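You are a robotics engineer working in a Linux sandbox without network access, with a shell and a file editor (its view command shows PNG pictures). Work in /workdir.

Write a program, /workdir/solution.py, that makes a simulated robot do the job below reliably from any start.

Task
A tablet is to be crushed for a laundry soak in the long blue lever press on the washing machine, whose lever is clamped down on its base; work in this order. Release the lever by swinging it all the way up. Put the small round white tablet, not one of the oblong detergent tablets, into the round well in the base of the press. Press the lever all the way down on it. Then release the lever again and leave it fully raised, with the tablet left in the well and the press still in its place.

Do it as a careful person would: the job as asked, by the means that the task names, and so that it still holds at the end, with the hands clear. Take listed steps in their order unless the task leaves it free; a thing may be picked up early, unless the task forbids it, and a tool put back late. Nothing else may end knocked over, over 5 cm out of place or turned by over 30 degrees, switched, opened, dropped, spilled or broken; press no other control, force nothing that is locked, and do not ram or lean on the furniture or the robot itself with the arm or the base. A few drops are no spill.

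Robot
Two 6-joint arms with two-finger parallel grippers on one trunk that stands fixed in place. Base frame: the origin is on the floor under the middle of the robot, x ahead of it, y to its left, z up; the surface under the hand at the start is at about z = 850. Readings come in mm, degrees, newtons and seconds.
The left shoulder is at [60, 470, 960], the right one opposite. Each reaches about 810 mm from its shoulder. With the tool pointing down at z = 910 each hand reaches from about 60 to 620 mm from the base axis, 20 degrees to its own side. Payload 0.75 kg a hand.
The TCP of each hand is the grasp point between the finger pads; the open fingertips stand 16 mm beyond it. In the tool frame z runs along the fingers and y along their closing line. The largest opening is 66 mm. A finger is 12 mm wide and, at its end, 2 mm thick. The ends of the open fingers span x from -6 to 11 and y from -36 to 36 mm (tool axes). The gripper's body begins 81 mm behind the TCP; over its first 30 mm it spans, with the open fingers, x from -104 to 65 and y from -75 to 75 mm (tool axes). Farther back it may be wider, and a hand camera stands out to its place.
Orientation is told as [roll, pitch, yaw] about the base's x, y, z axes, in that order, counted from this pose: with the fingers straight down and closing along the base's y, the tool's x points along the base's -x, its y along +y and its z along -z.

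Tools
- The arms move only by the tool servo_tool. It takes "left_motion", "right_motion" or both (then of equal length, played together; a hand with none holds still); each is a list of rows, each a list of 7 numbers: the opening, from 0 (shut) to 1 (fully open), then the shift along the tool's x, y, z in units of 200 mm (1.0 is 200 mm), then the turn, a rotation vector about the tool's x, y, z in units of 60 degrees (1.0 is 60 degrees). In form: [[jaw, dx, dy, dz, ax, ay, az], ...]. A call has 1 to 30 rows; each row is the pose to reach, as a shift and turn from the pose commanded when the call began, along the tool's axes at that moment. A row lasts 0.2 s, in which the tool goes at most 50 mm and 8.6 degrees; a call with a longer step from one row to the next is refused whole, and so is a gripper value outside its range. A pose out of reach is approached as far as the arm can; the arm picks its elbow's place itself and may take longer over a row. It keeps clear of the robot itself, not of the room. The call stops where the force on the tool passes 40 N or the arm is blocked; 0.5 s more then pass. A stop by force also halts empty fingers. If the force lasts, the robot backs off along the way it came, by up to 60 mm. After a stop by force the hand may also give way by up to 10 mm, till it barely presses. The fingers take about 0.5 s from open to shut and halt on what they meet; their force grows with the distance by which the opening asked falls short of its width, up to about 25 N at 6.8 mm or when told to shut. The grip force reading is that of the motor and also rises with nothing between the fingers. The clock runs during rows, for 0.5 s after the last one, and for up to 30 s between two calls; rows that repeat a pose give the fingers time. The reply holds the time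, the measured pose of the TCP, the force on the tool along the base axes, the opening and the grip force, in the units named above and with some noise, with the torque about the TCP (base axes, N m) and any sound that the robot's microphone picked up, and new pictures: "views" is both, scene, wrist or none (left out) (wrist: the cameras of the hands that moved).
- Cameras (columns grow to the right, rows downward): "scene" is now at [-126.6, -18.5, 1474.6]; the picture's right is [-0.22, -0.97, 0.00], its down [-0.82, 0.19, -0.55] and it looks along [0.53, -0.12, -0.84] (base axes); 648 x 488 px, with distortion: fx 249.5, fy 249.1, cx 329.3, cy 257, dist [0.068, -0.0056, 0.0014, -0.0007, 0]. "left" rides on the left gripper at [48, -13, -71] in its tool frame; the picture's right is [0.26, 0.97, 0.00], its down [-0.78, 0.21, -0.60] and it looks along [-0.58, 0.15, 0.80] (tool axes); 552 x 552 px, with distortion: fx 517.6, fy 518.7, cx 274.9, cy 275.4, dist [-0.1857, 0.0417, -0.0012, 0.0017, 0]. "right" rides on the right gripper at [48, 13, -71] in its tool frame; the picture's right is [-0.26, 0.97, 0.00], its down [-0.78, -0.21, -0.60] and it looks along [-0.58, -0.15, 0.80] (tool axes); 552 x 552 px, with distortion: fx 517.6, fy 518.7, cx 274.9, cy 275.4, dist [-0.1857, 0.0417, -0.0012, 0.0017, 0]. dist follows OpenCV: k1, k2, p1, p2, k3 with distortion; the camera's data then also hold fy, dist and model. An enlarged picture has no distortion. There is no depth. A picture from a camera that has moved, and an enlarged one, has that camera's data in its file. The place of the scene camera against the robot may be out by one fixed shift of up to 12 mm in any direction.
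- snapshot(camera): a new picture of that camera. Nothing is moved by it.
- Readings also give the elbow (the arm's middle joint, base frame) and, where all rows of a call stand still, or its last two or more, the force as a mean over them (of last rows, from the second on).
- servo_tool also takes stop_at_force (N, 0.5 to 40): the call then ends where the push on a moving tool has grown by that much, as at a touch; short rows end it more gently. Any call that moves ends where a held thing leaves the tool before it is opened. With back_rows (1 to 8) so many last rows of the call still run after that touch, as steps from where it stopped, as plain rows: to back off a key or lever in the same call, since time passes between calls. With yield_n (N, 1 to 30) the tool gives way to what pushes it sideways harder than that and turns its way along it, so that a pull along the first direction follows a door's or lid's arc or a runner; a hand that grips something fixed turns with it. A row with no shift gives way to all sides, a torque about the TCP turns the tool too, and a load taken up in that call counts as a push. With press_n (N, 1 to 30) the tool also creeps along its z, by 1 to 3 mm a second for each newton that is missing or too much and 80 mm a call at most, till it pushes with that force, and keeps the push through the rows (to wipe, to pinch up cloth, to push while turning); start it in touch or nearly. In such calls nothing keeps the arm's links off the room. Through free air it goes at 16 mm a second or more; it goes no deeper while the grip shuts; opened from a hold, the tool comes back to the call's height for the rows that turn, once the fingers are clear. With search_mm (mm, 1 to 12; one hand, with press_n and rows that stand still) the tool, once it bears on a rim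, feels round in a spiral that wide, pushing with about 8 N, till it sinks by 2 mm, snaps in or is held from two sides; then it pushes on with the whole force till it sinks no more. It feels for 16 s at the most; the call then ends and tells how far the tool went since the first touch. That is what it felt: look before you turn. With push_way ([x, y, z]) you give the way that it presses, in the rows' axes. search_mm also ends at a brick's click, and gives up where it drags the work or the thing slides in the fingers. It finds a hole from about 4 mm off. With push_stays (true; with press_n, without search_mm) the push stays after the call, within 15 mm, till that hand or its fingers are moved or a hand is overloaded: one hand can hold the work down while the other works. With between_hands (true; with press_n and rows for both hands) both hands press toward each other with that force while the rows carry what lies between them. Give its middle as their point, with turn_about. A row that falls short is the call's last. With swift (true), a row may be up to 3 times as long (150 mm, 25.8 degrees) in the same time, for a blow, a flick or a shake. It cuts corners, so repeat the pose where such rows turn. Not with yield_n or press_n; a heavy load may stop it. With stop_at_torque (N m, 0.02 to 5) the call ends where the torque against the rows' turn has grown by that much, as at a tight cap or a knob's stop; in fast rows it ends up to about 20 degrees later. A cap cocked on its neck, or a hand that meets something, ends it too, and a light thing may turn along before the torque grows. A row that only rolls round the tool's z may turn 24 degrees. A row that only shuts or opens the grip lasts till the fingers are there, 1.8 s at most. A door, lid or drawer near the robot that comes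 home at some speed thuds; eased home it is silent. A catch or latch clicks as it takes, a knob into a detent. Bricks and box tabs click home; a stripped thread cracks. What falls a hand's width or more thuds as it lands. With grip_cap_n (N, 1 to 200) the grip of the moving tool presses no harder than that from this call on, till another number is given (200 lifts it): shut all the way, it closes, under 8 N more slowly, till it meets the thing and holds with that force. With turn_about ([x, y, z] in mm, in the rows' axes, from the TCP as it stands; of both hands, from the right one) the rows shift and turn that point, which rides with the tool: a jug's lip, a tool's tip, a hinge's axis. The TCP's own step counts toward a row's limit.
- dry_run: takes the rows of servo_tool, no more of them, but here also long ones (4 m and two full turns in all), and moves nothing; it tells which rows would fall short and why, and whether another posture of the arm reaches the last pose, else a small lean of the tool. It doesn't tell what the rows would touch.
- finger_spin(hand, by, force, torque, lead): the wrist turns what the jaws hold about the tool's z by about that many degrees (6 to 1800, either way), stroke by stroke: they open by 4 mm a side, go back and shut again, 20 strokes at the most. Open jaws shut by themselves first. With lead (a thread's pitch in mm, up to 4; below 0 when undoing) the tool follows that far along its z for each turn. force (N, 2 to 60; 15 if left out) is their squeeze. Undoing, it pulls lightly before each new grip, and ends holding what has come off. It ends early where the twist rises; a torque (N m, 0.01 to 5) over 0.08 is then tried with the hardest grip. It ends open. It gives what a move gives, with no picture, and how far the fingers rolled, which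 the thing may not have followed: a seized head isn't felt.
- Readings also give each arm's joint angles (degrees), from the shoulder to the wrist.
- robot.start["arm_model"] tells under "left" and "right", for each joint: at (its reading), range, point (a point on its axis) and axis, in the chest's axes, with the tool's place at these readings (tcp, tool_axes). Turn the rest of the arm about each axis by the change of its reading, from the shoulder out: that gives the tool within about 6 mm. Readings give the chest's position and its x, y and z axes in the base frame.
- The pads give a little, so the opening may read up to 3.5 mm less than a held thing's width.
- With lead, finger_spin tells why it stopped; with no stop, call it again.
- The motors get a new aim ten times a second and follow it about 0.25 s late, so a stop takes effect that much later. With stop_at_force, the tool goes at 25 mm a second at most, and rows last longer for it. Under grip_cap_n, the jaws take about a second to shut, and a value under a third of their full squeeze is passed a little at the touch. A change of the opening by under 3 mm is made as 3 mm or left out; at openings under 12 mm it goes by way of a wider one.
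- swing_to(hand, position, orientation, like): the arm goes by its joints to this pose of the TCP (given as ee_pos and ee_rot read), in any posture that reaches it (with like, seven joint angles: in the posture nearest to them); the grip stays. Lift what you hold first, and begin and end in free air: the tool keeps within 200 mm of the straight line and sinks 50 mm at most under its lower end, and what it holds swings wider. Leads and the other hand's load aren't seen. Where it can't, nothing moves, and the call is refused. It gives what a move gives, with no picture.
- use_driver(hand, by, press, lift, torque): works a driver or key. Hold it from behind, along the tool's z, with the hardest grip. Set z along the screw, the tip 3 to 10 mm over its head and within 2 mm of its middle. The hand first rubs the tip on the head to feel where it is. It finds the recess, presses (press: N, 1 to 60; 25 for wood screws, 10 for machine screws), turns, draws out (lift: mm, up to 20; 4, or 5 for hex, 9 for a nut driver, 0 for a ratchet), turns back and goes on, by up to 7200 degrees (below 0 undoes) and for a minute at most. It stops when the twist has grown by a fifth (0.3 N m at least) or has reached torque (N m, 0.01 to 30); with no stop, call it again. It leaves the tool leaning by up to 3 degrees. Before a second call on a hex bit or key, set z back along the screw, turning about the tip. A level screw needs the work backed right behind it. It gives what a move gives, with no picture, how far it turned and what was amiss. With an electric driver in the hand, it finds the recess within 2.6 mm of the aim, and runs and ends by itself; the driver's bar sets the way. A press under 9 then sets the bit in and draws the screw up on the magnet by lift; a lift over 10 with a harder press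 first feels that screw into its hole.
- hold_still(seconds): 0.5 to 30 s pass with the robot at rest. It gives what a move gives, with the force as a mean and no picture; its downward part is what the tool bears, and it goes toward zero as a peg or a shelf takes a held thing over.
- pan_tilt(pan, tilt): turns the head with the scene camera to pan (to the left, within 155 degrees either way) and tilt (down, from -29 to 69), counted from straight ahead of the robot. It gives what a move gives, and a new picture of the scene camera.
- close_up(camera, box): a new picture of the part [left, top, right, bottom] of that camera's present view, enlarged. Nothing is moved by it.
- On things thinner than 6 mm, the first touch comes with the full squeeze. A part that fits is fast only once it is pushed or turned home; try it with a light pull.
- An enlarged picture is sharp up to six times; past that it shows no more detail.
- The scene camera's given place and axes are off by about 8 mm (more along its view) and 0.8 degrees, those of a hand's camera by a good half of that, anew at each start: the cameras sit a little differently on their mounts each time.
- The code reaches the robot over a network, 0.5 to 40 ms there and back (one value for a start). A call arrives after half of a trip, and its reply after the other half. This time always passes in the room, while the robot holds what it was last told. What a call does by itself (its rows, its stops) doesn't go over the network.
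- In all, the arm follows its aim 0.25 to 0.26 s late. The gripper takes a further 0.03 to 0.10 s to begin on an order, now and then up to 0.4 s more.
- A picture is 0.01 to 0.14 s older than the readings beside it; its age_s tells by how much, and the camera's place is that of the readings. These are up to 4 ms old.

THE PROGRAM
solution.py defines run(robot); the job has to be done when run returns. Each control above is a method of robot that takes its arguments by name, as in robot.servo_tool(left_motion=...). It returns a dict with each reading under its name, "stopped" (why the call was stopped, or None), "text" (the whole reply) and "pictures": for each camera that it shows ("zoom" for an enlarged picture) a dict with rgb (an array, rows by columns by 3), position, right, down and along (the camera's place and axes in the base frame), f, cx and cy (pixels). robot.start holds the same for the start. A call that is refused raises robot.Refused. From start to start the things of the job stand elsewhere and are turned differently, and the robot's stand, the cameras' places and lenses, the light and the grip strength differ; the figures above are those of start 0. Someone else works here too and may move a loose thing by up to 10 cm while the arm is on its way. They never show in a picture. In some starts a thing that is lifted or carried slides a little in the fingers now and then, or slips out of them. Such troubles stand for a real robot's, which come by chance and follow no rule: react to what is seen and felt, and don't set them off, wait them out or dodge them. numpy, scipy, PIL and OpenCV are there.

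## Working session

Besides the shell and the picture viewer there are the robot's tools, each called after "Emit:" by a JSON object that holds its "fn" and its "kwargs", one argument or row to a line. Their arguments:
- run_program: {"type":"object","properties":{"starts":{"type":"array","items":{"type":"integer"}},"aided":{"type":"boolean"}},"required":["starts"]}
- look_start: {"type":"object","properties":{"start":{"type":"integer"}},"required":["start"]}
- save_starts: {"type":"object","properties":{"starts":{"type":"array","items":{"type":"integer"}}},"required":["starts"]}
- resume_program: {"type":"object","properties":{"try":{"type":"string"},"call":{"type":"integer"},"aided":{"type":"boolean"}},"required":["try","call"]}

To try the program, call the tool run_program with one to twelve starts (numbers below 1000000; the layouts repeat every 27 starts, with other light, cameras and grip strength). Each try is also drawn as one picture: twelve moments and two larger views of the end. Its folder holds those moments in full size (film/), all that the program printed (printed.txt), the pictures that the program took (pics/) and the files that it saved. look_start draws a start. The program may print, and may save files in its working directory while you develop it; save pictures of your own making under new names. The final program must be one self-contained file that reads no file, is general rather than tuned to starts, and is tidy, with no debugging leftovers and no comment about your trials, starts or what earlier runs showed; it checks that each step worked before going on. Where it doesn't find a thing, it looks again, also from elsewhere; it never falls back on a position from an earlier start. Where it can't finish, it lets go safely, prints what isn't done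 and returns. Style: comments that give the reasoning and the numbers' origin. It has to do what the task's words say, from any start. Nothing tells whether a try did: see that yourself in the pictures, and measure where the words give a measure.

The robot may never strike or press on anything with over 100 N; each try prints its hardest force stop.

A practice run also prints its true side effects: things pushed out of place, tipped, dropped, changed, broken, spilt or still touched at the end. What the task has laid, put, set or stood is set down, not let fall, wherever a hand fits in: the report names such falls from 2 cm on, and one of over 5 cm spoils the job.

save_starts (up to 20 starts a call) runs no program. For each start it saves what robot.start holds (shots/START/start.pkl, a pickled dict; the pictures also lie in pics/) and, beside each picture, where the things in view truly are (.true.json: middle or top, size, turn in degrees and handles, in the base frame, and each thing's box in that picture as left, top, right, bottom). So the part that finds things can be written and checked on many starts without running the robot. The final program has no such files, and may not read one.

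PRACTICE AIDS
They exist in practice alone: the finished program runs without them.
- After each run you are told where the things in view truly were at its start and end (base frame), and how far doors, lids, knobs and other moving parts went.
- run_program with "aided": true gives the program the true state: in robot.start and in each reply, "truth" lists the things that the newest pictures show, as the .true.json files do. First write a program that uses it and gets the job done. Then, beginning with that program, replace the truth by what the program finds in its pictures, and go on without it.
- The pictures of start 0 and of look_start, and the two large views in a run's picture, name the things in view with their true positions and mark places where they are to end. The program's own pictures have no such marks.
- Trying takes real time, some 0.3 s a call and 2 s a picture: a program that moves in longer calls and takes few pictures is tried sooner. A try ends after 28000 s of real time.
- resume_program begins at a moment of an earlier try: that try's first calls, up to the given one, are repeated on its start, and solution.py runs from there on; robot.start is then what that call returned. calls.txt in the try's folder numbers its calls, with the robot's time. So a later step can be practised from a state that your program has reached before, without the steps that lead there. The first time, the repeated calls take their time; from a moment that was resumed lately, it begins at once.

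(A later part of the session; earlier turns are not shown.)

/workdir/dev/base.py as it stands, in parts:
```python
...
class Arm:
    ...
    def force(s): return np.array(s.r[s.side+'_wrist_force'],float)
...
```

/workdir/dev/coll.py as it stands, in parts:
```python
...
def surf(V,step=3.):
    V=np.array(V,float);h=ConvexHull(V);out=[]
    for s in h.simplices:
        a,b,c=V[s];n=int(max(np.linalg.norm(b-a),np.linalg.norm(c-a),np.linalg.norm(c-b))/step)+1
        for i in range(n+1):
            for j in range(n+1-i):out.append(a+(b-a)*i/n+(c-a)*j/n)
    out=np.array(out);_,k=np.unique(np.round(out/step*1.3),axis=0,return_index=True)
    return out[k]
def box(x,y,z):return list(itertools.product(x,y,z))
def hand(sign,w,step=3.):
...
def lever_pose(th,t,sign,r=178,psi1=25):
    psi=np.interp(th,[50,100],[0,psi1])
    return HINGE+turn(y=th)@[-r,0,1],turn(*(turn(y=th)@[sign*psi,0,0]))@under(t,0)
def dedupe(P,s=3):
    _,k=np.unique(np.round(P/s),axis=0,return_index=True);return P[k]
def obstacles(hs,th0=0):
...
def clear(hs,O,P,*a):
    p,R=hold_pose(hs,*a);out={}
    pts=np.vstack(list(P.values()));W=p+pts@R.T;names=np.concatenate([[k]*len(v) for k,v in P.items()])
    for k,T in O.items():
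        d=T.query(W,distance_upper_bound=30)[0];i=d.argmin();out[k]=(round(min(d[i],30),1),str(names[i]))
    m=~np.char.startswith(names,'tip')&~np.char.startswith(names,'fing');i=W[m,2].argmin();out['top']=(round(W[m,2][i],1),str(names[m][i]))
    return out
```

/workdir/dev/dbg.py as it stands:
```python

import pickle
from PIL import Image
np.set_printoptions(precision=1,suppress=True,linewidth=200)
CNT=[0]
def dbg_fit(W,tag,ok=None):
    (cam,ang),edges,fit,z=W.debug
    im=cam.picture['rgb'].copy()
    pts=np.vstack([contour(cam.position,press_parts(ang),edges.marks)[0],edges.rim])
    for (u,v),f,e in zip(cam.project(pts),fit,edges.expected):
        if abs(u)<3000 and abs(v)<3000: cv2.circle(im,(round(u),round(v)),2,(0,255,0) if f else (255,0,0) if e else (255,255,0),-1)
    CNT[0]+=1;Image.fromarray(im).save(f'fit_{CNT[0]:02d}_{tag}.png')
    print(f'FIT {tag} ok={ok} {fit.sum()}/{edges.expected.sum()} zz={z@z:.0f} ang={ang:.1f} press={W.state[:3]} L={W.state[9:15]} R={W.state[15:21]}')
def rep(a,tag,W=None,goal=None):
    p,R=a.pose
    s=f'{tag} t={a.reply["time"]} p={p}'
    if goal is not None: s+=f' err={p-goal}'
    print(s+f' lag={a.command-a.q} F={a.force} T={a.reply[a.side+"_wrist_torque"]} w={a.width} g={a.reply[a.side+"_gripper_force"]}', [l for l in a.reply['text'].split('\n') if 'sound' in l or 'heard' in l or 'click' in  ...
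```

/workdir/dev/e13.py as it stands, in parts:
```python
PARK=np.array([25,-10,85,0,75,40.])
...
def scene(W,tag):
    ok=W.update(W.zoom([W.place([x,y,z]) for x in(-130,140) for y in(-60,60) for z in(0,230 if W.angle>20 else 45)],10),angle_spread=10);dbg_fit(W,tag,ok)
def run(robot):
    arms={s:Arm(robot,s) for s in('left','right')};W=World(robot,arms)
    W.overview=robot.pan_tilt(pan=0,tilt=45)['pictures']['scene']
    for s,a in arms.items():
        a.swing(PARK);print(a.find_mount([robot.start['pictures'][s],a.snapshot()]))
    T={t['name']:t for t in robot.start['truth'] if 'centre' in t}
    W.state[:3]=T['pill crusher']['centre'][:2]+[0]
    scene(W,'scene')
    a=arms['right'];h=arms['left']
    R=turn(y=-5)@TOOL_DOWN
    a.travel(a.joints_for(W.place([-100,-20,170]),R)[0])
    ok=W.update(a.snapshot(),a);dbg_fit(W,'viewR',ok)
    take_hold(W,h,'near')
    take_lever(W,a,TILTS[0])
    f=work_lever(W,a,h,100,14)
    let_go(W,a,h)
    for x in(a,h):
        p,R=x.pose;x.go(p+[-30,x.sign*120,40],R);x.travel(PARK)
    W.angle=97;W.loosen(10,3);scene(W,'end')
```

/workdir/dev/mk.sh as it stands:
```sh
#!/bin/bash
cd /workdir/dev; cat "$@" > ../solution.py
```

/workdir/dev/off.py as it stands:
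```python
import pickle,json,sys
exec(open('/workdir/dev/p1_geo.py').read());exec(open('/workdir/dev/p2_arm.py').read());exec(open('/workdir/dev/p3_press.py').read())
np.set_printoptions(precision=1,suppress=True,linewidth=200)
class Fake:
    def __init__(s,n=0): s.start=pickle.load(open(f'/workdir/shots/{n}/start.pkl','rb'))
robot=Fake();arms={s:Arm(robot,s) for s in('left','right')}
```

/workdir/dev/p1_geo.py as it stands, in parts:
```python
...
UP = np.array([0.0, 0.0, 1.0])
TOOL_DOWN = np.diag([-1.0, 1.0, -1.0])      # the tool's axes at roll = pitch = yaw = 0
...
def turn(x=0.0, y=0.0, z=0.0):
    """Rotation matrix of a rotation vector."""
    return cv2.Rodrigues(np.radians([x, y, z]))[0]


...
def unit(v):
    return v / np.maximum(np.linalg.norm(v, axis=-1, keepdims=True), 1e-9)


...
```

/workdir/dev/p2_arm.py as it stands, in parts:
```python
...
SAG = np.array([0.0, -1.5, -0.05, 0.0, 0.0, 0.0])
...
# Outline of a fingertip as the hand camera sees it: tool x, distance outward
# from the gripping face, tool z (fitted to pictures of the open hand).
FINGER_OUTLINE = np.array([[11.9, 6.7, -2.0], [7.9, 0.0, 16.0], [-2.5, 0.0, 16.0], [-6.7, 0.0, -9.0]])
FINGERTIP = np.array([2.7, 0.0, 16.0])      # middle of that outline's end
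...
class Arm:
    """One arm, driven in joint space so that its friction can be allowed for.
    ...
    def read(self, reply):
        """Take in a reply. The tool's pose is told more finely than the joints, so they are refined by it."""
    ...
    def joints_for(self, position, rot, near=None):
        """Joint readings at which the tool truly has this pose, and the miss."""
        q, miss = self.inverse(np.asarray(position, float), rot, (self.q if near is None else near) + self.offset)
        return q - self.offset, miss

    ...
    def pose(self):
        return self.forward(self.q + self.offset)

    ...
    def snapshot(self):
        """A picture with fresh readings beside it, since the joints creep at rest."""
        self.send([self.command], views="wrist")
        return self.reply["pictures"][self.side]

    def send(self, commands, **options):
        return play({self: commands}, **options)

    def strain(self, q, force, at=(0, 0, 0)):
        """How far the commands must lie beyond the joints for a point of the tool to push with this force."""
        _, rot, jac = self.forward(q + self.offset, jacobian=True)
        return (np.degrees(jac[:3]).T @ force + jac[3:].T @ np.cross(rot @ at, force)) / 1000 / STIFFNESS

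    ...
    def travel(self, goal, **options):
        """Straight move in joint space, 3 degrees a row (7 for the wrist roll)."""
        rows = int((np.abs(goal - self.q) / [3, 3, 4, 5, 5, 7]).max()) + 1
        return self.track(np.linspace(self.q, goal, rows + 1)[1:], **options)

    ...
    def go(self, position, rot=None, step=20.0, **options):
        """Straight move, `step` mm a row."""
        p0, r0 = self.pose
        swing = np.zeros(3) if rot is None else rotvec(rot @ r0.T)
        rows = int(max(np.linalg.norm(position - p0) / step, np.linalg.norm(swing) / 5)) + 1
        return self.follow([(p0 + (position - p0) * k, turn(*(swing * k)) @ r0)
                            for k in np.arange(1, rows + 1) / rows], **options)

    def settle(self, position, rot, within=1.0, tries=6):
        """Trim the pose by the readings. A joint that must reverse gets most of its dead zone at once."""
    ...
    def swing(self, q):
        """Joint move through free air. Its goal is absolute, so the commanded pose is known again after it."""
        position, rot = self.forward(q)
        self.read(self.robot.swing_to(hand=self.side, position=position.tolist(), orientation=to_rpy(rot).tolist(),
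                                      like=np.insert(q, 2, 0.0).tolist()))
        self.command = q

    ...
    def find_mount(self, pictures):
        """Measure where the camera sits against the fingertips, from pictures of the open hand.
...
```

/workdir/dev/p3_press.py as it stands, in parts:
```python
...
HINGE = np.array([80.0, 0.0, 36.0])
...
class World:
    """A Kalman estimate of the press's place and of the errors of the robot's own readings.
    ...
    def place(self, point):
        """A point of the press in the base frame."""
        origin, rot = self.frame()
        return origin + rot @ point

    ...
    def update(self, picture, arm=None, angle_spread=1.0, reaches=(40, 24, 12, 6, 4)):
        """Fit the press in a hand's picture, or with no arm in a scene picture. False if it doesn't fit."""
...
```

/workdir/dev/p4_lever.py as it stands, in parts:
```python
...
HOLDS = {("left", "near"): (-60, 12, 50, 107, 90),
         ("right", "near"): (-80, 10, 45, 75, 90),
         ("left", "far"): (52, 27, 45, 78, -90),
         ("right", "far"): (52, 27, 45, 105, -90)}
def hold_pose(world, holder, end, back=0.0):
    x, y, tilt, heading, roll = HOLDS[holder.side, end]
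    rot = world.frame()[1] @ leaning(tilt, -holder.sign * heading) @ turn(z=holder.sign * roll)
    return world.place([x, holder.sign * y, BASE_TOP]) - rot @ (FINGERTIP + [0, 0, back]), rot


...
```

```bash
cd /workdir/dev; python3 - <<'E'
s=open('e13.py').read()
open('e13f.py','w').write(s[:s.index('def run(robot)')])
E
cat > e15.py <<'E'
def run(robot):
    arms={s:Arm(robot,s) for s in('left','right')};W=World(robot,arms)
    W.overview=robot.pan_tilt(pan=0,tilt=45)['pictures']['scene']
    for s,a in arms.items():
        a.swing(PARK);a.find_mount([robot.start['pictures'][s],a.snapshot()])
    T={t['name']:t for t in robot.start['truth'] if 'centre' in t}
    W.state[:3]=T['pill crusher']['centre'][:2]+[0]
    scene(W,'scene')
    a=arms['right'];h=arms['left']
    R=turn(y=-5)@TOOL_DOWN
    a.travel(a.joints_for(W.place([-100,-20,170]),R)[0])
    ok=W.update(a.snapshot(),a);dbg_fit(W,'viewR',ok)
    p,R=hold_pose(W,h,'near',90)
    q,m=h.joints_for(p+[0,0,80],R,np.array([40,30,70,30,60,0.]));h.travel(q);h.go(p,R)
    ok=W.update(h.snapshot(),h);dbg_fit(W,'viewH',ok)
    # right fingertip presses on the lever's top
    a.opening=0
    Ra=turn(y=-30)@TOOL_DOWN;pa=W.place([-85,0,42])-Ra@FINGERTIP
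    a.go(pa+[0,0,30],Ra);a.settle(pa+[0,0,30],Ra);a.go(pa-[0,0,2],Ra,step=5)
    a.send([a.q+SAG+a.strain(a.q,-22*UP,FINGERTIP)]*3);rep(a,'anchor',goal=pa);a0=a.pose[0]
    h.opening=0
    for X,y,t in((-40,22,50),(-40,22,46),(-40,24,40),(-40,24,53)):
        HOLDS['left','near']=(X,y,t,107,90)
        p,R=hold_pose(W,h,'near',25);h.go(p,R);h.settle(p,R)
        p,R=hold_pose(W,h,'near',8);h.go(p,R,step=5);h.settle(p,R)
        p,R=hold_pose(W,h,'near',-1);h.go(p,R,step=3)
        q0=h.q.copy();p0=h.pose[0];tang=unit(np.cross(UP,p0-h.shoulder));rad=np.cross(tang,UP);way=tang
        print('SPOT',t,'z',(p0+h.pose[1]@FINGERTIP)[2]-850)
        for f in(0,2,4,6,8,10,12,14,16,18):
            q=h.joints_for(p0+way*((h.pose[0]-p0)@way),R)[0]
            ok=h.send([q+SAG+h.strain(q,-14*UP+f*way,FINGERTIP)]*3)
            d=h.pose[0]+h.pose[1]@FINGERTIP-p0-R@FINGERTIP
            if f==0:d0=d
            print(f'  f={f} d={d@way:.1f} {d@rad:.1f} {d[2]:.1f} Ft={-h.force@tang:.1f} Fr={h.force@rad:.1f} Fz={h.force[2]:.1f} anchor {np.array(h.reply["right_ee_pos"])-a0}')
            if abs((d-d0)@way)>9 or not ok:break
        h.send([h.q+SAG]*3);h.go(h.pose[0]-25*R[:,2])
    robot.close_up(camera='scene',box=[250,150,400,300])
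E
./mk.sh p1_geo.py p2_arm.py p3_press.py p4_lever.py dbg.py e13f.py e15.py
```

```text
(no output)
```

Emit:
{"fn": "run_program", "kwargs": {
  "starts": [1],
  "aided": true
}}

```text
start 1: the program ran to its end; ended at 103 s after 90 calls; force stops 0; side effects: crusher lever is still touched; picture: runs/021_start1/film.png
truly, at the start (base frame, mm): crusher lever middle [437.0, -5.0, 885.0], turned to 0.0 degrees (shut -100.0, open 0.0); tablet middle [430.0, -125.0, 879.0], turned 90.0 degrees; pill crusher top [470.0, -5.0, 863.0], turned -90.0 degrees; gall soap bar middle [430.0, -125.0, 863.0], turned 90.0 degrees; button middle [450.0, 95.0, 852.0], turned 90.0 degrees; pill crusher middle [440.0, -5.0, 872.0], turned -90.0 degrees; washing machine program dial middle [299.0, -115.0, 776.0], turned to -0.0 degrees (shut 0.0, open 315.0); washing machine soap drawer middle [390.0, 66.0, 770.0], slid to 0.0 (shut 0.0, open 200.0); dosing cup middle [600.0, 135.0, 880.0], turned 90.0 degrees; tumble dryer start button middle [287.0, 255.0, 760.0], slid to -0.0 (shut 0.0, open 2.0); washing machine power button middle [307.0, -270.0, 760.0], slid to -0.0 (shut 0.0, open 2.0); sponge middle [500.0, -330.0, 866.0]; bottle cap middle [700.0, 15.0, 1063.0], turned -90.0 degrees; cleaning cloth middle [468.0, 352.0, 853.0], its own corners [[579.0, 238.0, 854.0], [584.0, 455.0, 853.0], [364.0, 462.0, 854.0], [359.0, 244.0, 853.0]], 100% lying open
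truly, at the end (base frame, mm): crusher lever middle [440.0, -3.0, 885.0], turned to 0.0 degrees (shut -100.0, open 0.0); tablet middle [430.0, -125.0, 879.0], turned 90.0 degrees; pill crusher top [473.0, -3.0, 863.0], turned -90.0 degrees; button middle [450.0, 95.0, 852.0], turned 90.0 degrees; pill crusher middle [443.0, -3.0, 872.0], turned -90.0 degrees; washing machine soap drawer middle [390.0, 66.0, 770.0], slid to 0.0 (shut 0.0, open 200.0); gall soap bar middle [430.0, -125.0, 863.0], turned 90.0 degrees; dosing cup middle [600.0, 135.0, 880.0], turned 90.0 degrees; washing machine program dial middle [299.0, -115.0, 776.0], turned to -0.0 degrees (shut 0.0, open 315.0); tumble dryer start button middle [287.0, 255.0, 760.0], slid to -0.0 (shut 0.0, open 2.0); laundry liquid bottle middle [700.0, 15.0, 959.0], turned -90.0 degrees; cleaning cloth middle [468.0, 352.0, 853.0], its own corners [[579.0, 238.0, 854.0], [584.0, 455.0, 853.0], [364.0, 462.0, 854.0], [359.0, 244.0, 853.0]], 100% lying open; washing machine power button middle [307.0, -270.0, 760.0], slid to -0.0 (shut 0.0, open 2.0); bottle cap middle [700.0, 15.0, 1063.0], turned -90.0 degrees; tumble dryer power button middle [287.0, 360.0, 760.0], slid to -0.0 (shut 0.0, open 2.0); detergent tablet middle [699.0, -175.0, 861.0], turned 108.0 degrees
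truly, parts that move: crusher lever turns from -100 (shut) to 0 (open) degrees: 0 at the start, 0 to 0 on the way, 0 at the end; washing machine program dial turns from 0 (shut) to 315 (open) degrees: -0 at the start, -0 to -0 on the way, -0 at the end; washing machine soap drawer slides from 0 (shut) to 200 (open) mm: 0 at the start, 0 to 0 on the way, 0 at the end; tumble dryer start button slides from 0 (shut) to 2 (open) mm: -0 at the start, -0 to -0 on the way, -0 at the end; washing machine power button slides from 0 (shut) to 2 (open) mm: -0 at the start, -0 to -0 on the way, -0 at the end; tumble dryer power button slides from 0 (shut) to 2 (open) mm: -0 at the start, -0 to -0 on the way, -0 at the end; washing machine start button slides from 0 (shut) to 2 (open) mm: -0 at the start, -0 to -0 on the way, -0 at the end; spray bottle trigger turns from 0 (shut) to 20 (open) degrees: -0 at the start, -0 to -0 on the way, -0 at the end
FIT scene ok=True 170/171 zz=6 ang=-0.6 press=[439.7 -12.1  -0.2] L=[0. 0. 0. 0. 0. 0.] R=[0. 0. 0. 0. 0. 0.]
FIT viewR ok=True 147/153 zz=2 ang=0.5 press=[437.6  -8.3  -0.2] L=[0. 0. 0. 0. 0. 0.] R=[-0.1 -0.3 -0.2  1.1  1.2 -2. ]
FIT viewH ok=True 108/114 zz=2 ang=0.1 press=[436.   -6.3   0.1] L=[ 0.4 -0.1 -0.3 -1.2  1.5 -1.2] R=[ 0.1 -0.2 -0.3  1.1  1.2 -2.1]
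anchor t=25.8 p=[348.2  -5.  913.9] err=[2.9 1.4 6.7] lag=[0.1 2.1 1.4 1.9 0.3 0.1] F=[ 3.9 10.7 26.3] T=[-0.33, -0.12, -0.09] w=0.0 g=25.7 
SPOT 50 z 12.139487244259954
  f=0 d=0.2 -0.2 -0.3 Ft=0.4 Fr=10.3 Fz=14.4 anchor [ 3.9  1.3 -1.6]
  f=2 d=0.4 -0.2 -0.3 Ft=3.1 Fr=3.4 Fz=13.6 anchor [ 4.   1.3 -1.6]
  f=4 d=0.9 -0.4 -0.2 Ft=2.2 Fr=7.6 Fz=15.6 anchor [ 4.1  1.3 -1.7]
  f=6 d=6.2 -0.9 -0.2 Ft=4.4 Fr=-0.6 Fz=17.0 anchor [ 4.1  1.3 -1.7]
  f=8 d=18.4 -1.6 -0.0 Ft=4.3 Fr=-2.0 Fz=16.1 anchor [ 4.1  1.3 -1.7]
SPOT 46 z 12.600332481642795
  f=0 d=0.1 -0.1 -0.3 Ft=-1.4 Fr=10.0 Fz=11.5 anchor [ 3.8  1.  -1.9]
  f=2 d=0.4 -1.0 -0.5 Ft=2.3 Fr=5.9 Fz=13.0 anchor [ 3.8  1.  -1.9]
  f=4 d=1.6 -1.8 -0.5 Ft=4.0 Fr=4.9 Fz=14.7 anchor [ 3.9  1.  -2. ]
  f=6 d=8.2 -2.3 -0.4 Ft=5.8 Fr=-3.8 Fz=13.8 anchor [ 3.9  1.  -2. ]
  f=8 d=20.0 -2.4 -0.3 Ft=8.3 Fr=-10.3 Fz=16.1 anchor [ 3.9  1.  -2. ]
SPOT 40 z 12.628076632685179
  f=0 d=0.1 0.2 -0.2 Ft=0.9 Fr=6.7 Fz=13.8 anchor [ 3.8  0.9 -1.9]
  f=2 d=0.2 0.1 -0.3 Ft=6.2 Fr=-6.7 Fz=12.2 anchor [ 3.8  0.9 -1.9]
  f=4 d=0.4 -0.1 -0.3 Ft=8.3 Fr=-2.0 Fz=12.9 anchor [ 3.8  1.  -1.9]
  f=6 d=0.5 -0.1 -0.3 Ft=9.7 Fr=-2.8 Fz=12.0 anchor [ 3.8  1.  -2. ]
  f=8 d=0.9 -0.2 -0.5 Ft=12.4 Fr=-3.9 Fz=12.8 anchor [ 3.9  1.  -2. ]
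  f=10 d=2.9 -0.8 -0.3 Ft=8.6 Fr=3.3 Fz=15.5 anchor [ 4.   0.9 -2. ]
  f=12 d=5.8 -1.0 -0.5 Ft=15.1 Fr=-10.8 Fz=14.7 anchor [ 4.   0.9 -2. ]
  f=14 d=12.1 -1.5 -0.3 Ft=15.6 Fr=-11.3 Fz=15.9 anchor [ 4.1  0.9 -2.1]
SPOT 53 z 12.23813487651978
  f=0 d=0.2 0.2 -0.4 Ft=1.7 Fr=3.6 Fz=12.3 anchor [ 3.7  0.8 -1.9]
  f=2 d=0.5 -0.2 -0.4 Ft=5.9 Fr=-3.5 Fz=13.4 anchor [ 3.8  0.9 -1.9]
  f=4 d=0.5 -0.2 -0.4 Ft=1.5 Fr=13.7 Fz=15.1 anchor [ 3.8  0.8 -2. ]
  f=6 d=0.6 -0.2 -0.4 Ft=4.7 Fr=8.5 Fz=16.3 anchor [ 3.9  0.9 -2. ]
  f=8 d=1.9 -0.4 -0.4 Ft=7.8 Fr=6.6 Fz=14.9 anchor [ 3.9  0.8 -2. ]
  f=10 d=6.5 -1.1 -0.4 Ft=10.4 Fr=-3.8 Fz=15.6 anchor [ 4.   0.9 -2. ]
  f=12 d=32.4 -3.6 -10.1 Ft=1.4 Fr=2.6 Fz=12.9 anchor [ 4.   0.8 -2. ]
```

```bash
cd /workdir; cat runs/021_start1/printed.txt | cut -c1-200
```

```text
FIT scene ok=True 170/171 zz=6 ang=-0.6 press=[439.7 -12.1  -0.2] L=[0. 0. 0. 0. 0. 0.] R=[0. 0. 0. 0. 0. 0.]
FIT viewR ok=True 147/153 zz=2 ang=0.5 press=[437.6  -8.3  -0.2] L=[0. 0. 0. 0. 0. 0.] R=[-0.1 -0.3 -0.2  1.1  1.2 -2. ]
FIT viewH ok=True 108/114 zz=2 ang=0.1 press=[436.   -6.3   0.1] L=[ 0.4 -0.1 -0.3 -1.2  1.5 -1.2] R=[ 0.1 -0.2 -0.3  1.1  1.2 -2.1]
anchor t=25.8 p=[348.2  -5.  913.9] err=[2.9 1.4 6.7] lag=[0.1 2.1 1.4 1.9 0.3 0.1] F=[ 3.9 10.7 26.3] T=[-0.33, -0.12, -0.09] w=0.0 g=25.7 
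SPOT 50 z 12.139487244259954
  f=0 d=0.2 -0.2 -0.3 Ft=0.4 Fr=10.3 Fz=14.4 anchor [ 3.9  1.3 -1.6]
  f=2 d=0.4 -0.2 -0.3 Ft=3.1 Fr=3.4 Fz=13.6 anchor [ 4.   1.3 -1.6]
  f=4 d=0.9 -0.4 -0.2 Ft=2.2 Fr=7.6 Fz=15.6 anchor [ 4.1  1.3 -1.7]
  f=6 d=6.2 -0.9 -0.2 Ft=4.4 Fr=-0.6 Fz=17.0 anchor [ 4.1  1.3 -1.7]
  f=8 d=18.4 -1.6 -0.0 Ft=4.3 Fr=-2.0 Fz=16.1 anchor [ 4.1  1.3 -1.7]
SPOT 46 z 12.600332481642795
  f=0 d=0.1 -0.1 -0.3 Ft=-1.4 Fr=10.0 Fz=11.5 anchor [ 3.8  1.  -1.9]
  f=2 d=0.4 -1.0 -0.5 Ft=2.3 Fr=5.9 Fz=13.0 anchor [ 3.8  1.  -1.9]
  f=4 d=1.6 -1.8 -0.5 Ft=4.0 Fr=4.9 Fz=14.7 anchor [ 3.9  1.  -2. ]
  f=6 d=8.2 -2.3 -0.4 Ft=5.8 Fr=-3.8 Fz=13.8 anchor [ 3.9  1.  -2. ]
  f=8 d=20.0 -2.4 -0.3 Ft=8.3 Fr=-10.3 Fz=16.1 anchor [ 3.9  1.  -2. ]
SPOT 40 z 12.628076632685179
  f=0 d=0.1 0.2 -0.2 Ft=0.9 Fr=6.7 Fz=13.8 anchor [ 3.8  0.9 -1.9]
  f=2 d=0.2 0.1 -0.3 Ft=6.2 Fr=-6.7 Fz=12.2 anchor [ 3.8  0.9 -1.9]
  f=4 d=0.4 -0.1 -0.3 Ft=8.3 Fr=-2.0 Fz=12.9 anchor [ 3.8  1.  -1.9]
  f=6 d=0.5 -0.1 -0.3 Ft=9.7 Fr=-2.8 Fz=12.0 anchor [ 3.8  1.  -2. ]
  f=8 d=0.9 -0.2 -0.5 Ft=12.4 Fr=-3.9 Fz=12.8 anchor [ 3.9  1.  -2. ]
  f=10 d=2.9 -0.8 -0.3 Ft=8.6 Fr=3.3 Fz=15.5 anchor [ 4.   0.9 -2. ]
  f=12 d=5.8 -1.0 -0.5 Ft=15.1 Fr=-10.8 Fz=14.7 anchor [ 4.   0.9 -2. ]
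  f=14 d=12.1 -1.5 -0.3 Ft=15.6 Fr=-11.3 Fz=15.9 anchor [ 4.1  0.9 -2.1]
SPOT 53 z 12.23813487651978
  f=0 d=0.2 0.2 -0.4 Ft=1.7 Fr=3.6 Fz=12.3 anchor [ 3.7  0.8 -1.9]
  f=2 d=0.5 -0.2 -0.4 Ft=5.9 Fr=-3.5 Fz=13.4 anchor [ 3.8  0.9 -1.9]
  f=4 d=0.5 -0.2 -0.4 Ft=1.5 Fr=13.7 Fz=15.1 anchor [ 3.8  0.8 -2. ]
  f=6 d=0.6 -0.2 -0.4 Ft=4.7 Fr=8.5 Fz=16.3 anchor [ 3.9  0.9 -2. ]
  f=8 d=1.9 -0.4 -0.4 Ft=7.8 Fr=6.6 Fz=14.9 anchor [ 3.9  0.8 -2. ]
  f=10 d=6.5 -1.1 -0.4 Ft=10.4 Fr=-3.8 Fz=15.6 anchor [ 4.   0.9 -2. ]
  f=12 d=32.4 -3.6 -10.1 Ft=1.4 Fr=2.6 Fz=12.9 anchor [ 4.   0.8 -2. ]
```

```bash
cd /workdir/dev; python3 - <<'E'
s=open('e15.py').read()
s=s.replace("Ra=turn(y=-30)@TOOL_DOWN;pa=W.place([-85,0,42])","Ra=turn(y=-45)@TOOL_DOWN;pa=W.place([-90,0,42])")
s=s.replace("for X,y,t in((-40,22,50),(-40,22,46),(-40,24,40),(-40,24,53)):","for X,y,t,roll in((-30,22,43,90),(-30,22,40,90),(-30,22,37,90),(-30,22,33,90),(-30,22,50,90),(-30,22,45,70),(-30,22,42,50),(-30,22,35,25),(-30,22,33,0),(-30,22,48,110),(-30,22,48,130)):")
s=s.replace("(X,y,t,107,90)","(X,y,t,100,roll)").replace("print('SPOT',t,","print('SPOT',t,roll,")
s=s.replace("for f in(0,2,4,6,8,10,12,14,16,18):","for f in(0,4,6,8,10,12,14,16,18):").replace(">9 or",">4 or")
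s=s.replace("""print(f'  f={f} d={d@way:.1f} {d@rad:.1f} {d[2]:.1f} Ft={-h.force@tang:.1f} Fr={h.force@rad:.1f} Fz={h.force[2]:.1f} anchor {np.array(h.reply["right_ee_pos"])-a0}')""","""print(f'{f}:{d@way:.1f}',end=' ')""")
s=s.replace("        h.send([h.q+SAG]*3);h.go","        print(h.force,np.array(h.reply['right_ee_pos'])-a0);h.send([h.q+SAG]*3);h.go")
open('e16.py','w').write(s)
E
./mk.sh p1_geo.py p2_arm.py p3_press.py p4_lever.py dbg.py e13f.py e16.py
```

```text
(no output)
```

Emit:
{"fn": "run_program", "kwargs": {
  "starts": [1],
  "aided": true
}}

```text
start 1: the program ran to its end; ended at 249 s after 218 calls; force stops 0; side effects: crusher lever is still touched; picture: runs/022_start1/film.png
truly, at the start (base frame, mm): crusher lever middle [437.0, -5.0, 885.0], turned to 0.0 degrees (shut -100.0, open 0.0); tablet middle [430.0, -125.0, 879.0], turned 90.0 degrees; pill crusher top [470.0, -5.0, 863.0], turned -90.0 degrees; gall soap bar middle [430.0, -125.0, 863.0], turned 90.0 degrees; button middle [450.0, 95.0, 852.0], turned 90.0 degrees; pill crusher middle [440.0, -5.0, 872.0], turned -90.0 degrees; washing machine program dial middle [299.0, -115.0, 776.0], turned to -0.0 degrees (shut 0.0, open 315.0); washing machine soap drawer middle [390.0, 66.0, 770.0], slid to 0.0 (shut 0.0, open 200.0); dosing cup middle [600.0, 135.0, 880.0], turned 90.0 degrees; tumble dryer start button middle [287.0, 255.0, 760.0], slid to -0.0 (shut 0.0, open 2.0); washing machine power button middle [307.0, -270.0, 760.0], slid to -0.0 (shut 0.0, open 2.0); sponge middle [500.0, -330.0, 866.0]; bottle cap middle [700.0, 15.0, 1063.0], turned -90.0 degrees; cleaning cloth middle [468.0, 352.0, 853.0], its own corners [[579.0, 238.0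, 854.0], [584.0, 455.0, 853.0], [364.0, 462.0, 854.0], [359.0, 244.0, 853.0]], 100% lying open
truly, at the end (base frame, mm): crusher lever middle [437.0, -1.0, 885.0], turned to 0.0 degrees (shut -100.0, open 0.0); tablet middle [430.0, -125.0, 879.0], turned 90.0 degrees; pill crusher top [470.0, 0.0, 863.0], turned -89.0 degrees; button middle [450.0, 95.0, 852.0], turned 90.0 degrees; pill crusher middle [440.0, -1.0, 872.0], turned -89.0 degrees; washing machine soap drawer middle [390.0, 66.0, 770.0], slid to 0.0 (shut 0.0, open 200.0); gall soap bar middle [430.0, -125.0, 863.0], turned 90.0 degrees; washing machine program dial middle [299.0, -115.0, 776.0], turned to -0.0 degrees (shut 0.0, open 315.0); dosing cup middle [600.0, 135.0, 880.0], turned 90.0 degrees; tumble dryer start button middle [287.0, 255.0, 760.0], slid to -0.0 (shut 0.0, open 2.0); laundry liquid bottle middle [700.0, 15.0, 959.0], turned -90.0 degrees; cleaning cloth middle [468.0, 352.0, 853.0], its own corners [[579.0, 238.0, 854.0], [584.0, 455.0, 853.0], [364.0, 462.0, 854.0], [359.0, 244.0, 853.0]], 100% lying open; washing machine power button middle [307.0, -270.0, 760.0], slid to -0.0 (shut 0.0, open 2.0); bottle cap middle [700.0, 15.0, 1063.0], turned -90.0 degrees; detergent tablet middle [699.0, -175.0, 861.0], turned 108.0 degrees; tumble dryer power button middle [287.0, 360.0, 760.0], slid to -0.0 (shut 0.0, open 2.0)
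truly, parts that move: crusher lever turns from -100 (shut) to 0 (open) degrees: 0 at the start, 0 to 0 on the way, 0 at the end; washing machine program dial turns from 0 (shut) to 315 (open) degrees: -0 at the start, -0 to -0 on the way, -0 at the end; washing machine soap drawer slides from 0 (shut) to 200 (open) mm: 0 at the start, 0 to 0 on the way, 0 at the end; tumble dryer start button slides from 0 (shut) to 2 (open) mm: -0 at the start, -0 to -0 on the way, -0 at the end; washing machine power button slides from 0 (shut) to 2 (open) mm: -0 at the start, -0 to -0 on the way, -0 at the end; tumble dryer power button slides from 0 (shut) to 2 (open) mm: -0 at the start, -0 to -0 on the way, -0 at the end; washing machine start button slides from 0 (shut) to 2 (open) mm: -0 at the start, -0 to -0 on the way, -0 at the end; spray bottle trigger turns from 0 (shut) to 20 (open) degrees: -0 at the start, -0 to -0 on the way, -0 at the end
FIT scene ok=True 171/171 zz=6 ang=-1.2 press=[439.7 -11.8  -0.2] L=[0. 0. 0. 0. 0. 0.] R=[0. 0. 0. 0. 0. 0.]
FIT viewR ok=True 148/155 zz=4 ang=0.4 press=[437.9  -7.4  -0.2] L=[0. 0. 0. 0. 0. 0.] R=[-0.1 -0.3 -0.2  1.1  1.  -2. ]
FIT viewH ok=True 108/114 zz=1 ang=0.1 press=[436.7  -5.8   0. ] L=[ 0.3 -0.1 -0.2 -1.1  1.4 -1.2] R=[ 0.1 -0.2 -0.2  1.1  1.  -2.1]
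anchor t=27.9 p=[338.4  -4.4 913.9] err=[1.1 1.5 8.7] lag=[ 0.   1.9  1.4  3.3 -0.2 -0.2] F=[ 3.7  7.7 24.2] T=[-0.18, -0.3, -0.09] w=0.0 g=25.0 
SPOT 43 90 z 12.909812043434613
0:0.0 4:0.2 6:0.2 8:0.3 10:0.7 12:2.1 14:5.9 [-16.1  -5.7  14.2] [ 2.4  2.1 -1.5]
SPOT 40 90 z 12.952080707950472
0:-0.2 4:-0.1 6:0.1 8:0.3 10:1.4 12:6.0 [-16.2  -1.7  13.6] [ 1.9  1.8 -1.1]
SPOT 37 90 z 13.09708665089704
0:0.1 4:0.2 6:0.4 8:0.6 10:1.0 12:3.5 14:10.7 [ -5.5 -11.4  14.5] [ 1.7  1.7 -1.2]
SPOT 33 90 z 13.075317255090908
0:0.2 4:0.3 6:0.5 8:1.4 10:1.7 12:3.9 14:10.4 [-15.6  -4.2  15.7] [ 1.6  1.7 -1.2]
SPOT 50 90 z 12.415171315275188
0:0.2 4:0.5 6:4.5 [ 3.7 -8.2 15.1] [ 1.4  1.4 -1.3]
SPOT 45 70 z 13.797265513070215
0:0.2 4:0.7 6:0.7 8:0.9 10:1.1 12:1.8 14:6.7 [-12.2  -8.9  15.5] [ 1.5  1.4 -1.3]
SPOT 42 50 z 14.839037336561091
0:0.2 4:0.3 6:0.4 8:0.5 10:0.6 12:1.6 14:8.7 [ -4.4 -14.1  16.4] [ 1.7  1.3 -1.3]
SPOT 35 25 z 15.358323298407186
0:0.2 4:0.2 6:0.4 8:0.5 10:0.9 12:4.6 [-15.1  -3.5  14.2] [ 1.3  1.2 -1.2]
SPOT 33 0 z 15.331781774523165
0:0.0 4:0.3 6:0.4 8:1.1 10:1.6 12:5.4 [-14.7  -4.8  15. ] [ 1.3  1.2 -1.2]
SPOT 48 110 z 14.185550674749038
0:0.3 4:1.9 6:7.4 [-6.5 -3.5 13.9] [ 1.1  1.  -1.2]
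SPOT 48 130 z 15.793649041165963
0:0.1 4:7.5 [-5.1  0.1 14.5] [ 1.   0.9 -1.1]
```

```bash
cd /workdir/dev; cat > an12.py <<'E'
exec(open('/workdir/dev/coll.py').read())
hs=1
O=obstacles(hs);P=hand(hs,0,5)
res=[]
for X in(-90,-75,-60,-45):
  for y in(16,24):
    for t in(38,41):
      for hd in(75,90,100,110,120,135):
        for roll in(90,70,50,-90,-70):
            c=clear(hs,O,P,X,y,t,hd,roll)
            res.append((min(v[0] for v in c.values()),X,y,t,hd,roll,c))
res.sort(key=lambda r:-r[0])
for r in res[:25]:print(r[:6],{k:v for k,v in r[6].items() if v[0]<25})
print()
for X in(-90,-75):
  for r in [r for r in res if r[1]==X][:5]:print(r[:6],{k:v for k,v in r[6].items() if v[0]<25})
E
time python3 an12.py 2>&1 | sed 's/np.float64//g'; cat an10.py | head -50
```

```text
((11.8), -45, 24, 41, 90, 50) {'lever': ((12.1), 'tip-1'), 'lhand': ((11.8), 'cam')}
((10.9), -45, 24, 41, 100, 50) {'lever': ((10.9), 'rail'), 'lhand': ((16.9), 'cam')}
((10.8), -60, 24, 41, 100, 50) {'lever': ((10.8), 'rail'), 'lhand': ((11.0), 'cam')}
((9.9), -45, 24, 41, 100, -70) {'lever': ((11.8), 'rail'), 'lhand': ((9.9), 'rail')}
((9.8), -45, 24, 41, 100, 70) {'lever': ((12.8), 'rail'), 'lhand': ((9.8), 'rail')}
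((9.4), -45, 24, 41, 110, -70) {'lever': ((11.2), 'rail'), 'lhand': ((9.4), 'rail')}
((9.2), -45, 24, 41, 90, 70) {'lever': ((12.4), 'rail'), 'lhand': ((9.2), 'rail')}
((9.2), -45, 24, 41, 100, 90) {'lever': ((9.2), 'rail'), 'lhand': ((9.8), 'rail')}
((8.8), -45, 24, 41, 120, -70) {'lever': ((10.4), 'tip1'), 'lhand': ((8.8), 'rail')}
((7.5), -45, 24, 38, 90, 50) {'lever': ((8.9), 'rail'), 'lhand': ((7.5), 'cam')}
((7.5), -45, 24, 41, 110, 70) {'lever': ((7.5), 'rail'), 'lhand': ((10.4), 'rail')}
((7.4), -45, 24, 41, 90, -70) {'lever': ((12.3), 'rail'), 'lhand': ((7.4), 'rail')}
((6.7), -60, 24, 41, 110, -70) {'lever': ((11.2), 'rail'), 'lhand': ((6.7), 'rail')}
((6.6), -45, 24, 41, 100, -90) {'lever': ((11.3), 'rail'), 'lhand': ((6.6), 'rail')}
((6.6), -45, 24, 41, 110, 50) {'lever': ((6.6), 'rail'), 'lhand': ((20.2), 'rail')}
((6.4), -60, 24, 41, 110, 50) {'lever': ((6.4), 'rail'), 'lhand': ((10.4), 'rail')}
((6.3), -60, 24, 41, 100, -70) {'lever': ((11.9), 'rail'), 'lhand': ((6.3), 'rail')}
((6.2), -60, 24, 41, 120, -70) {'lever': ((10.5), 'rail'), 'lhand': ((6.2), 'rail')}
((6.1), -60, 24, 41, 110, -90) {'lever': ((6.1), 'rail'), 'lhand': ((8.1), 'rail')}
((6.0), -60, 24, 41, 90, 50) {'lever': ((12.6), 'tip-1'), 'lhand': ((6.0), 'cam')}
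((5.9), -45, 24, 41, 110, -90) {'lever': ((5.9), 'rail'), 'lhand': ((13.5), 'rail')}
((5.5), -75, 24, 41, 100, 50) {'lever': ((10.8), 'rail'), 'lhand': ((5.5), 'cam')}
((5.2), -60, 24, 41, 110, 70) {'lever': ((7.5), 'rail'), 'lhand': ((5.2), 'rail')}
((5.1), -45, 16, 41, 90, 50) {'lever': ((5.1), 'tip-1'), 'lhand': ((5.2), 'cam')}
((5.1), -45, 24, 41, 90, 90) {'lever': ((15.9), 'tip-1'), 'lhand': ((5.1), 'rail')}

((1.2), -90, 24, 41, 110, 50) {'lever': ((6.5), 'rail'), 'lhand': ((1.2), 'tip-1')}
((0.9), -90, 24, 41, 100, 50) {'lever': ((10.9), 'rail'), 'lhand': ((0.9), 'tip-1')}
((0.9), -90, 24, 41, 110, -90) {'lever': ((6.0), 'rail'), 'lhand': ((0.9), 'rail')}
((0.8), -90, 24, 41, 90, 50) {'lever': ((13.1), 'tip-1'), 'lhand': ((0.8), 'cam')}
((0.8), -90, 24, 41, 120, 90) {'lever': ((0.8), 'brk'), 'lhand': ((0.9), 'rail')}
((5.5), -75, 24, 41, 100, 50) {'lever': ((10.8), 'rail'), 'lhand': ((5.5), 'cam')}
((4.4), -75, 24, 41, 110, 50) {'lever': ((6.3), 'rail'), 'lhand': ((4.4), 'rail')}
((3.4), -75, 24, 41, 110, -90) {'lever': ((5.9), 'rail'), 'lhand': ((3.4), 'rail')}
((1.9), -75, 24, 41, 110, 90) {'lever': ((1.9), 'rail'), 'lhand': ((3.5), 'rail')}
((1.6), -75, 24, 38, 100, 50) {'lever': ((4.5), 'rail'), 'lhand': ((1.6), 'cam')}
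exec(open('/workdir/dev/off.py').read())
a=arms['right']
TF=np.array([.5,3.4,2.1,.2,.5,.2])
def JT(q):
    J=a.forward(q,True)[2].copy();J[:3]=np.degrees(J[:3])/1000
    return J.T
def under(t,h): return turn(z=h)@turn(y=-t)@TOOL_DOWN
def pose(c,th,t,psi,r=178): return np.array([c[0],c[1],850])+HINGE+turn(y=th)@[-r,0,1],turn(*(turn(y=th)@[-psi,0,0]))@under(t,0)
L=30
for (p0,p1) in((50,15),(50,20),(50,25),(60,20),(60,25),(40,25)):
  for (t0,t1,D) in((60,80,12.5),):
    print('psi from',p0,'to',p1,t0,t1,D)
    for c in[(383,0),(400,-50),(440,-5),(490,3),(462,50),(440,56),(401,50),(490,56)]:
        s=f'  {str(c):10s}'
        for th0 in np.arange(0,99,D):
            q=np.array([60,40,60,-50,70,90.]);qs=[];bad=False
            for u in np.linspace(0,1,5):
                th=th0+u*D
                q,m=a.joints_for(*pose(c,th,t0+u*(t1-t0),np.interp(th,[p0,100],[0,p1])),q);qs.append(q);bad|=m>1
            R=[]
            for u,q0,q1 in zip(np.linspace(.125,.875,4),qs,qs[1:]):
                w=np.linalg.solve(JT((q0+q1)/2),TF*np.tanh((q1-q0)/.15))
                R.append(np.linalg.norm(w[:3]+L*turn(y=th0+u*D)@UP))
            s+=f' {min(max(R),99):3.0f}{"!" if bad else " "}({min(x[2] for x in qs):2.0f})'
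        print(s)
real	0m8.456s
user	0m8.367s
sys	0m0.125s
```

```bash
cd /workdir/dev; cat > an13.py <<'E'
exec(open('/workdir/dev/coll.py').read())
hs=1
P=hand(hs,0,5)
def obst(th0,th1):
    O=obstacles(hs,96);
    L=surf(box((-190,10),(-15,15),(-4,6)))
    O['lever']=cKDTree(dedupe(np.vstack([HINGE+L@turn(y=th).T for th in np.arange(th0,th1+1,2)])))
    H=np.vstack(list(hand(-hs,30,4).values()));S=[]
    for th in np.arange(th0,th1+1,4):
        for t in(58,70,82):
            p,R=lever_pose(th,t,-hs);S.append(p+H@R.T)
    S=np.vstack(S);O['lhand']=cKDTree(dedupe(S[S[:,1]*hs>-20]))
    return O
for rng in((0,24),(0,36),(24,52),(36,52),(36,64),(50,100),(62,100),(74,100)):
  O=obst(*rng);res=[]
  for X in(-90,-80,-70,-60,-50):
   for y in((12,20) if rng[0]==0 else (12,20,28)):
    for t in((41,50) if rng[0]==0 else (40,)):
      for hd in(80,90,100,110,120):
        for roll in(90,70,50,30,-90,-70,-50):
            c=clear(hs,O,P,X,y,t,hd,roll)
            res.append((min(v[0] for v in c.values()),X,y,t,hd,roll,c))
  res.sort(key=lambda r:-r[0]);print(rng)
  for X in(-90,-80,-70,-60,-50):
    s=''
    for y in(12,20,28):
     for t in(40,41,50):
      for r in [r for r in res if r[1]==X and r[2]==y and r[3]==t][:1]:s+=f' | y{y} t{t} h{r[4]} r{r[5]}: {r[0]:4.1f} {min(r[6],key=lambda k:r[6][k][0]):5s}'
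    print('  ',X,s)
E
time python3 an13.py 2>&1 | sed 's/np.float64//g'
```

```text
(0, 24)
   -90  | y12 t41 h100 r90:  0.6 lhand | y12 t50 h120 r90:  1.9 lhand | y20 t41 h120 r50:  3.8 lhand | y20 t50 h100 r90:  7.5 lhand
   -80  | y12 t41 h120 r50:  2.0 lever | y12 t50 h100 r-70:  5.5 lhand | y20 t41 h120 r70:  8.3 lhand | y20 t50 h120 r-90: 11.4 lever
   -70  | y12 t41 h110 r70:  4.2 lever | y12 t50 h100 r70:  7.8 lever | y20 t41 h110 r70: 11.9 lever | y20 t50 h100 r90: 13.7 lever
   -60  | y12 t41 h100 r70:  4.7 lever | y12 t50 h90 r90:  8.4 lever | y20 t41 h100 r70: 11.7 lever | y20 t50 h90 r90: 14.8 lever
   -50  | y12 t41 h90 r90:  5.2 lever | y12 t50 h90 r90:  8.3 lever | y20 t41 h110 r70: 11.7 lever | y20 t50 h90 r90: 14.8 lever
(0, 36)
   -90  | y12 t41 h90 r50:  0.5 lhand | y12 t50 h120 r90:  1.9 lever | y20 t41 h110 r50:  1.1 lhand | y20 t50 h100 r90:  7.5 lhand
   -80  | y12 t41 h120 r30:  0.8 lever | y12 t50 h100 r-70:  5.5 lhand | y20 t41 h120 r-50:  2.2 lever | y20 t50 h120 r-90: 11.4 lever
   -70  | y12 t41 h100 r50:  0.9 lhand | y12 t50 h100 r70:  7.8 lever | y20 t41 h100 r50:  4.8 lhand | y20 t50 h100 r90: 13.7 lever
   -60  | y12 t41 h100 r50:  2.7 lever | y12 t50 h100 r70:  7.5 lever | y20 t41 h100 r50:  8.3 lhand | y20 t50 h90 r90: 14.8 lever
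   -50  | y12 t41 h110 r50:  3.0 lever | y12 t50 h90 r90:  8.3 lever | y20 t41 h110 r50: 10.1 lever | y20 t50 h90 r90: 14.8 lever
(24, 52)
   -90  | y12 t40 h100 r70:  0.5 lhand | y20 t40 h100 r50:  1.0 lhand | y28 t40 h110 r30:  3.1 lhand
   -80  | y12 t40 h90 r50:  0.6 lhand | y20 t40 h100 r50:  1.3 lhand | y28 t40 h110 r30:  6.4 lhand
   -70  | y12 t40 h100 r30:  0.7 lhand | y20 t40 h100 r50:  3.2 lhand | y28 t40 h110 r30:  9.3 lever
   -60  | y12 t40 h120 r-50:  1.0 lever | y20 t40 h100 r30:  4.9 lhand | y28 t40 h100 r50: 12.6 lhand
   -50  | y12 t40 h110 r-50:  1.4 lhand | y20 t40 h100 r30:  6.6 lhand | y28 t40 h100 r30: 14.5 lhand
(36, 52)
   -90  | y12 t40 h90 r30:  0.7 lhand | y20 t40 h100 r30:  1.4 lhand | y28 t40 h110 r30:  4.2 lhand
   -80  | y12 t40 h100 r30:  1.2 lhand | y20 t40 h110 r30:  1.8 lever | y28 t40 h110 r30:  7.6 lhand
   -70  | y12 t40 h90 r30:  1.2 lhand | y20 t40 h100 r30:  4.8 lhand | y28 t40 h100 r50: 10.8 lhand
   -60  | y12 t40 h100 r30:  2.6 lever | y20 t40 h100 r30:  8.6 lhand | y28 t40 h100 r30: 14.0 lhand
   -50  | y12 t40 h90 r30:  4.0 lhand | y20 t40 h100 r30: 10.4 lever | y28 t40 h100 r30: 17.3 lhand
(36, 64)
   -90  | y12 t40 h90 r30:  0.7 lhand | y20 t40 h100 r30:  1.4 lhand | y28 t40 h110 r30:  4.2 lhand
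   -80  | y12 t40 h100 r30:  1.2 lhand | y20 t40 h110 r30:  1.8 lever | y28 t40 h110 r30:  7.6 lhand
   -70  | y12 t40 h90 r30:  1.2 lhand | y20 t40 h100 r30:  4.8 lhand | y28 t40 h100 r50: 10.8 lhand
   -60  | y12 t40 h100 r30:  2.6 lever | y20 t40 h100 r30:  8.6 lhand | y28 t40 h100 r30: 14.0 lhand
   -50  | y12 t40 h90 r30:  4.0 lhand | y20 t40 h100 r30: 10.4 lever | y28 t40 h100 r30: 17.3 lhand
(50, 100)
   -90  | y12 t40 h120 r30:  5.3 lhand | y20 t40 h120 r30:  9.2 lhand | y28 t40 h120 r30: 14.0 lhand
   -80  | y12 t40 h110 r30:  9.3 lhand | y20 t40 h110 r30: 12.0 lhand | y28 t40 h110 r30: 16.5 lhand
   -70  | y12 t40 h100 r30: 10.7 lhand | y20 t40 h100 r30: 13.1 lhand | y28 t40 h100 r30: 18.4 lhand
   -60  | y12 t40 h90 r30: 12.0 lhand | y20 t40 h100 r50: 17.1 lhand | y28 t40 h100 r50: 21.5 lhand
   -50  | y12 t40 h80 r30: 12.8 lhand | y20 t40 h90 r30: 18.2 lhand | y28 t40 h90 r30: 21.6 top  
(62, 100)
   -90  | y12 t40 h110 r30: 16.5 lhand | y20 t40 h90 r30: 21.6 lhand | y28 t40 h80 r30: 21.6 top  
   -80  | y12 t40 h110 r30: 14.9 lhand | y20 t40 h120 r30: 21.3 lhand | y28 t40 h80 r50: 22.6 lhand
   -70  | y12 t40 h90 r50: 16.1 lhand | y20 t40 h110 r30: 21.0 lhand | y28 t40 h80 r50: 26.1 lhand
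   -60  | y12 t40 h110 r30: 19.0 lever | y20 t40 h80 r50: 23.1 lhand | y28 t40 h80 r50: 29.1 lhand
   -50  | y12 t40 h90 r30: 20.9 lhand | y20 t40 h90 r50: 25.2 lhand | y28 t40 h90 r50: 30.0 lever
(74, 100)
   -90  | y12 t40 h80 r-50: 30.0 lever | y20 t40 h80 r-50: 30.0 lever | y28 t40 h80 r-50: 30.0 lever
   -80  | y12 t40 h80 r-50: 30.0 lever | y20 t40 h80 r-50: 30.0 lever | y28 t40 h80 r-50: 30.0 lever
   -70  | y12 t40 h90 r-50: 29.6 lhand | y20 t40 h80 r-50: 30.0 lever | y28 t40 h90 r50: 30.0 lever
   -60  | y12 t40 h100 r-50: 27.5 lhand | y20 t40 h80 r50: 29.2 lhand | y28 t40 h80 r50: 30.0 lever
   -50  | y12 t40 h80 r50: 26.4 lhand | y20 t40 h80 r50: 30.0 lever | y28 t40 h80 r50: 30.0 lever
real	0m46.856s
user	0m46.280s
sys	0m0.125s
```

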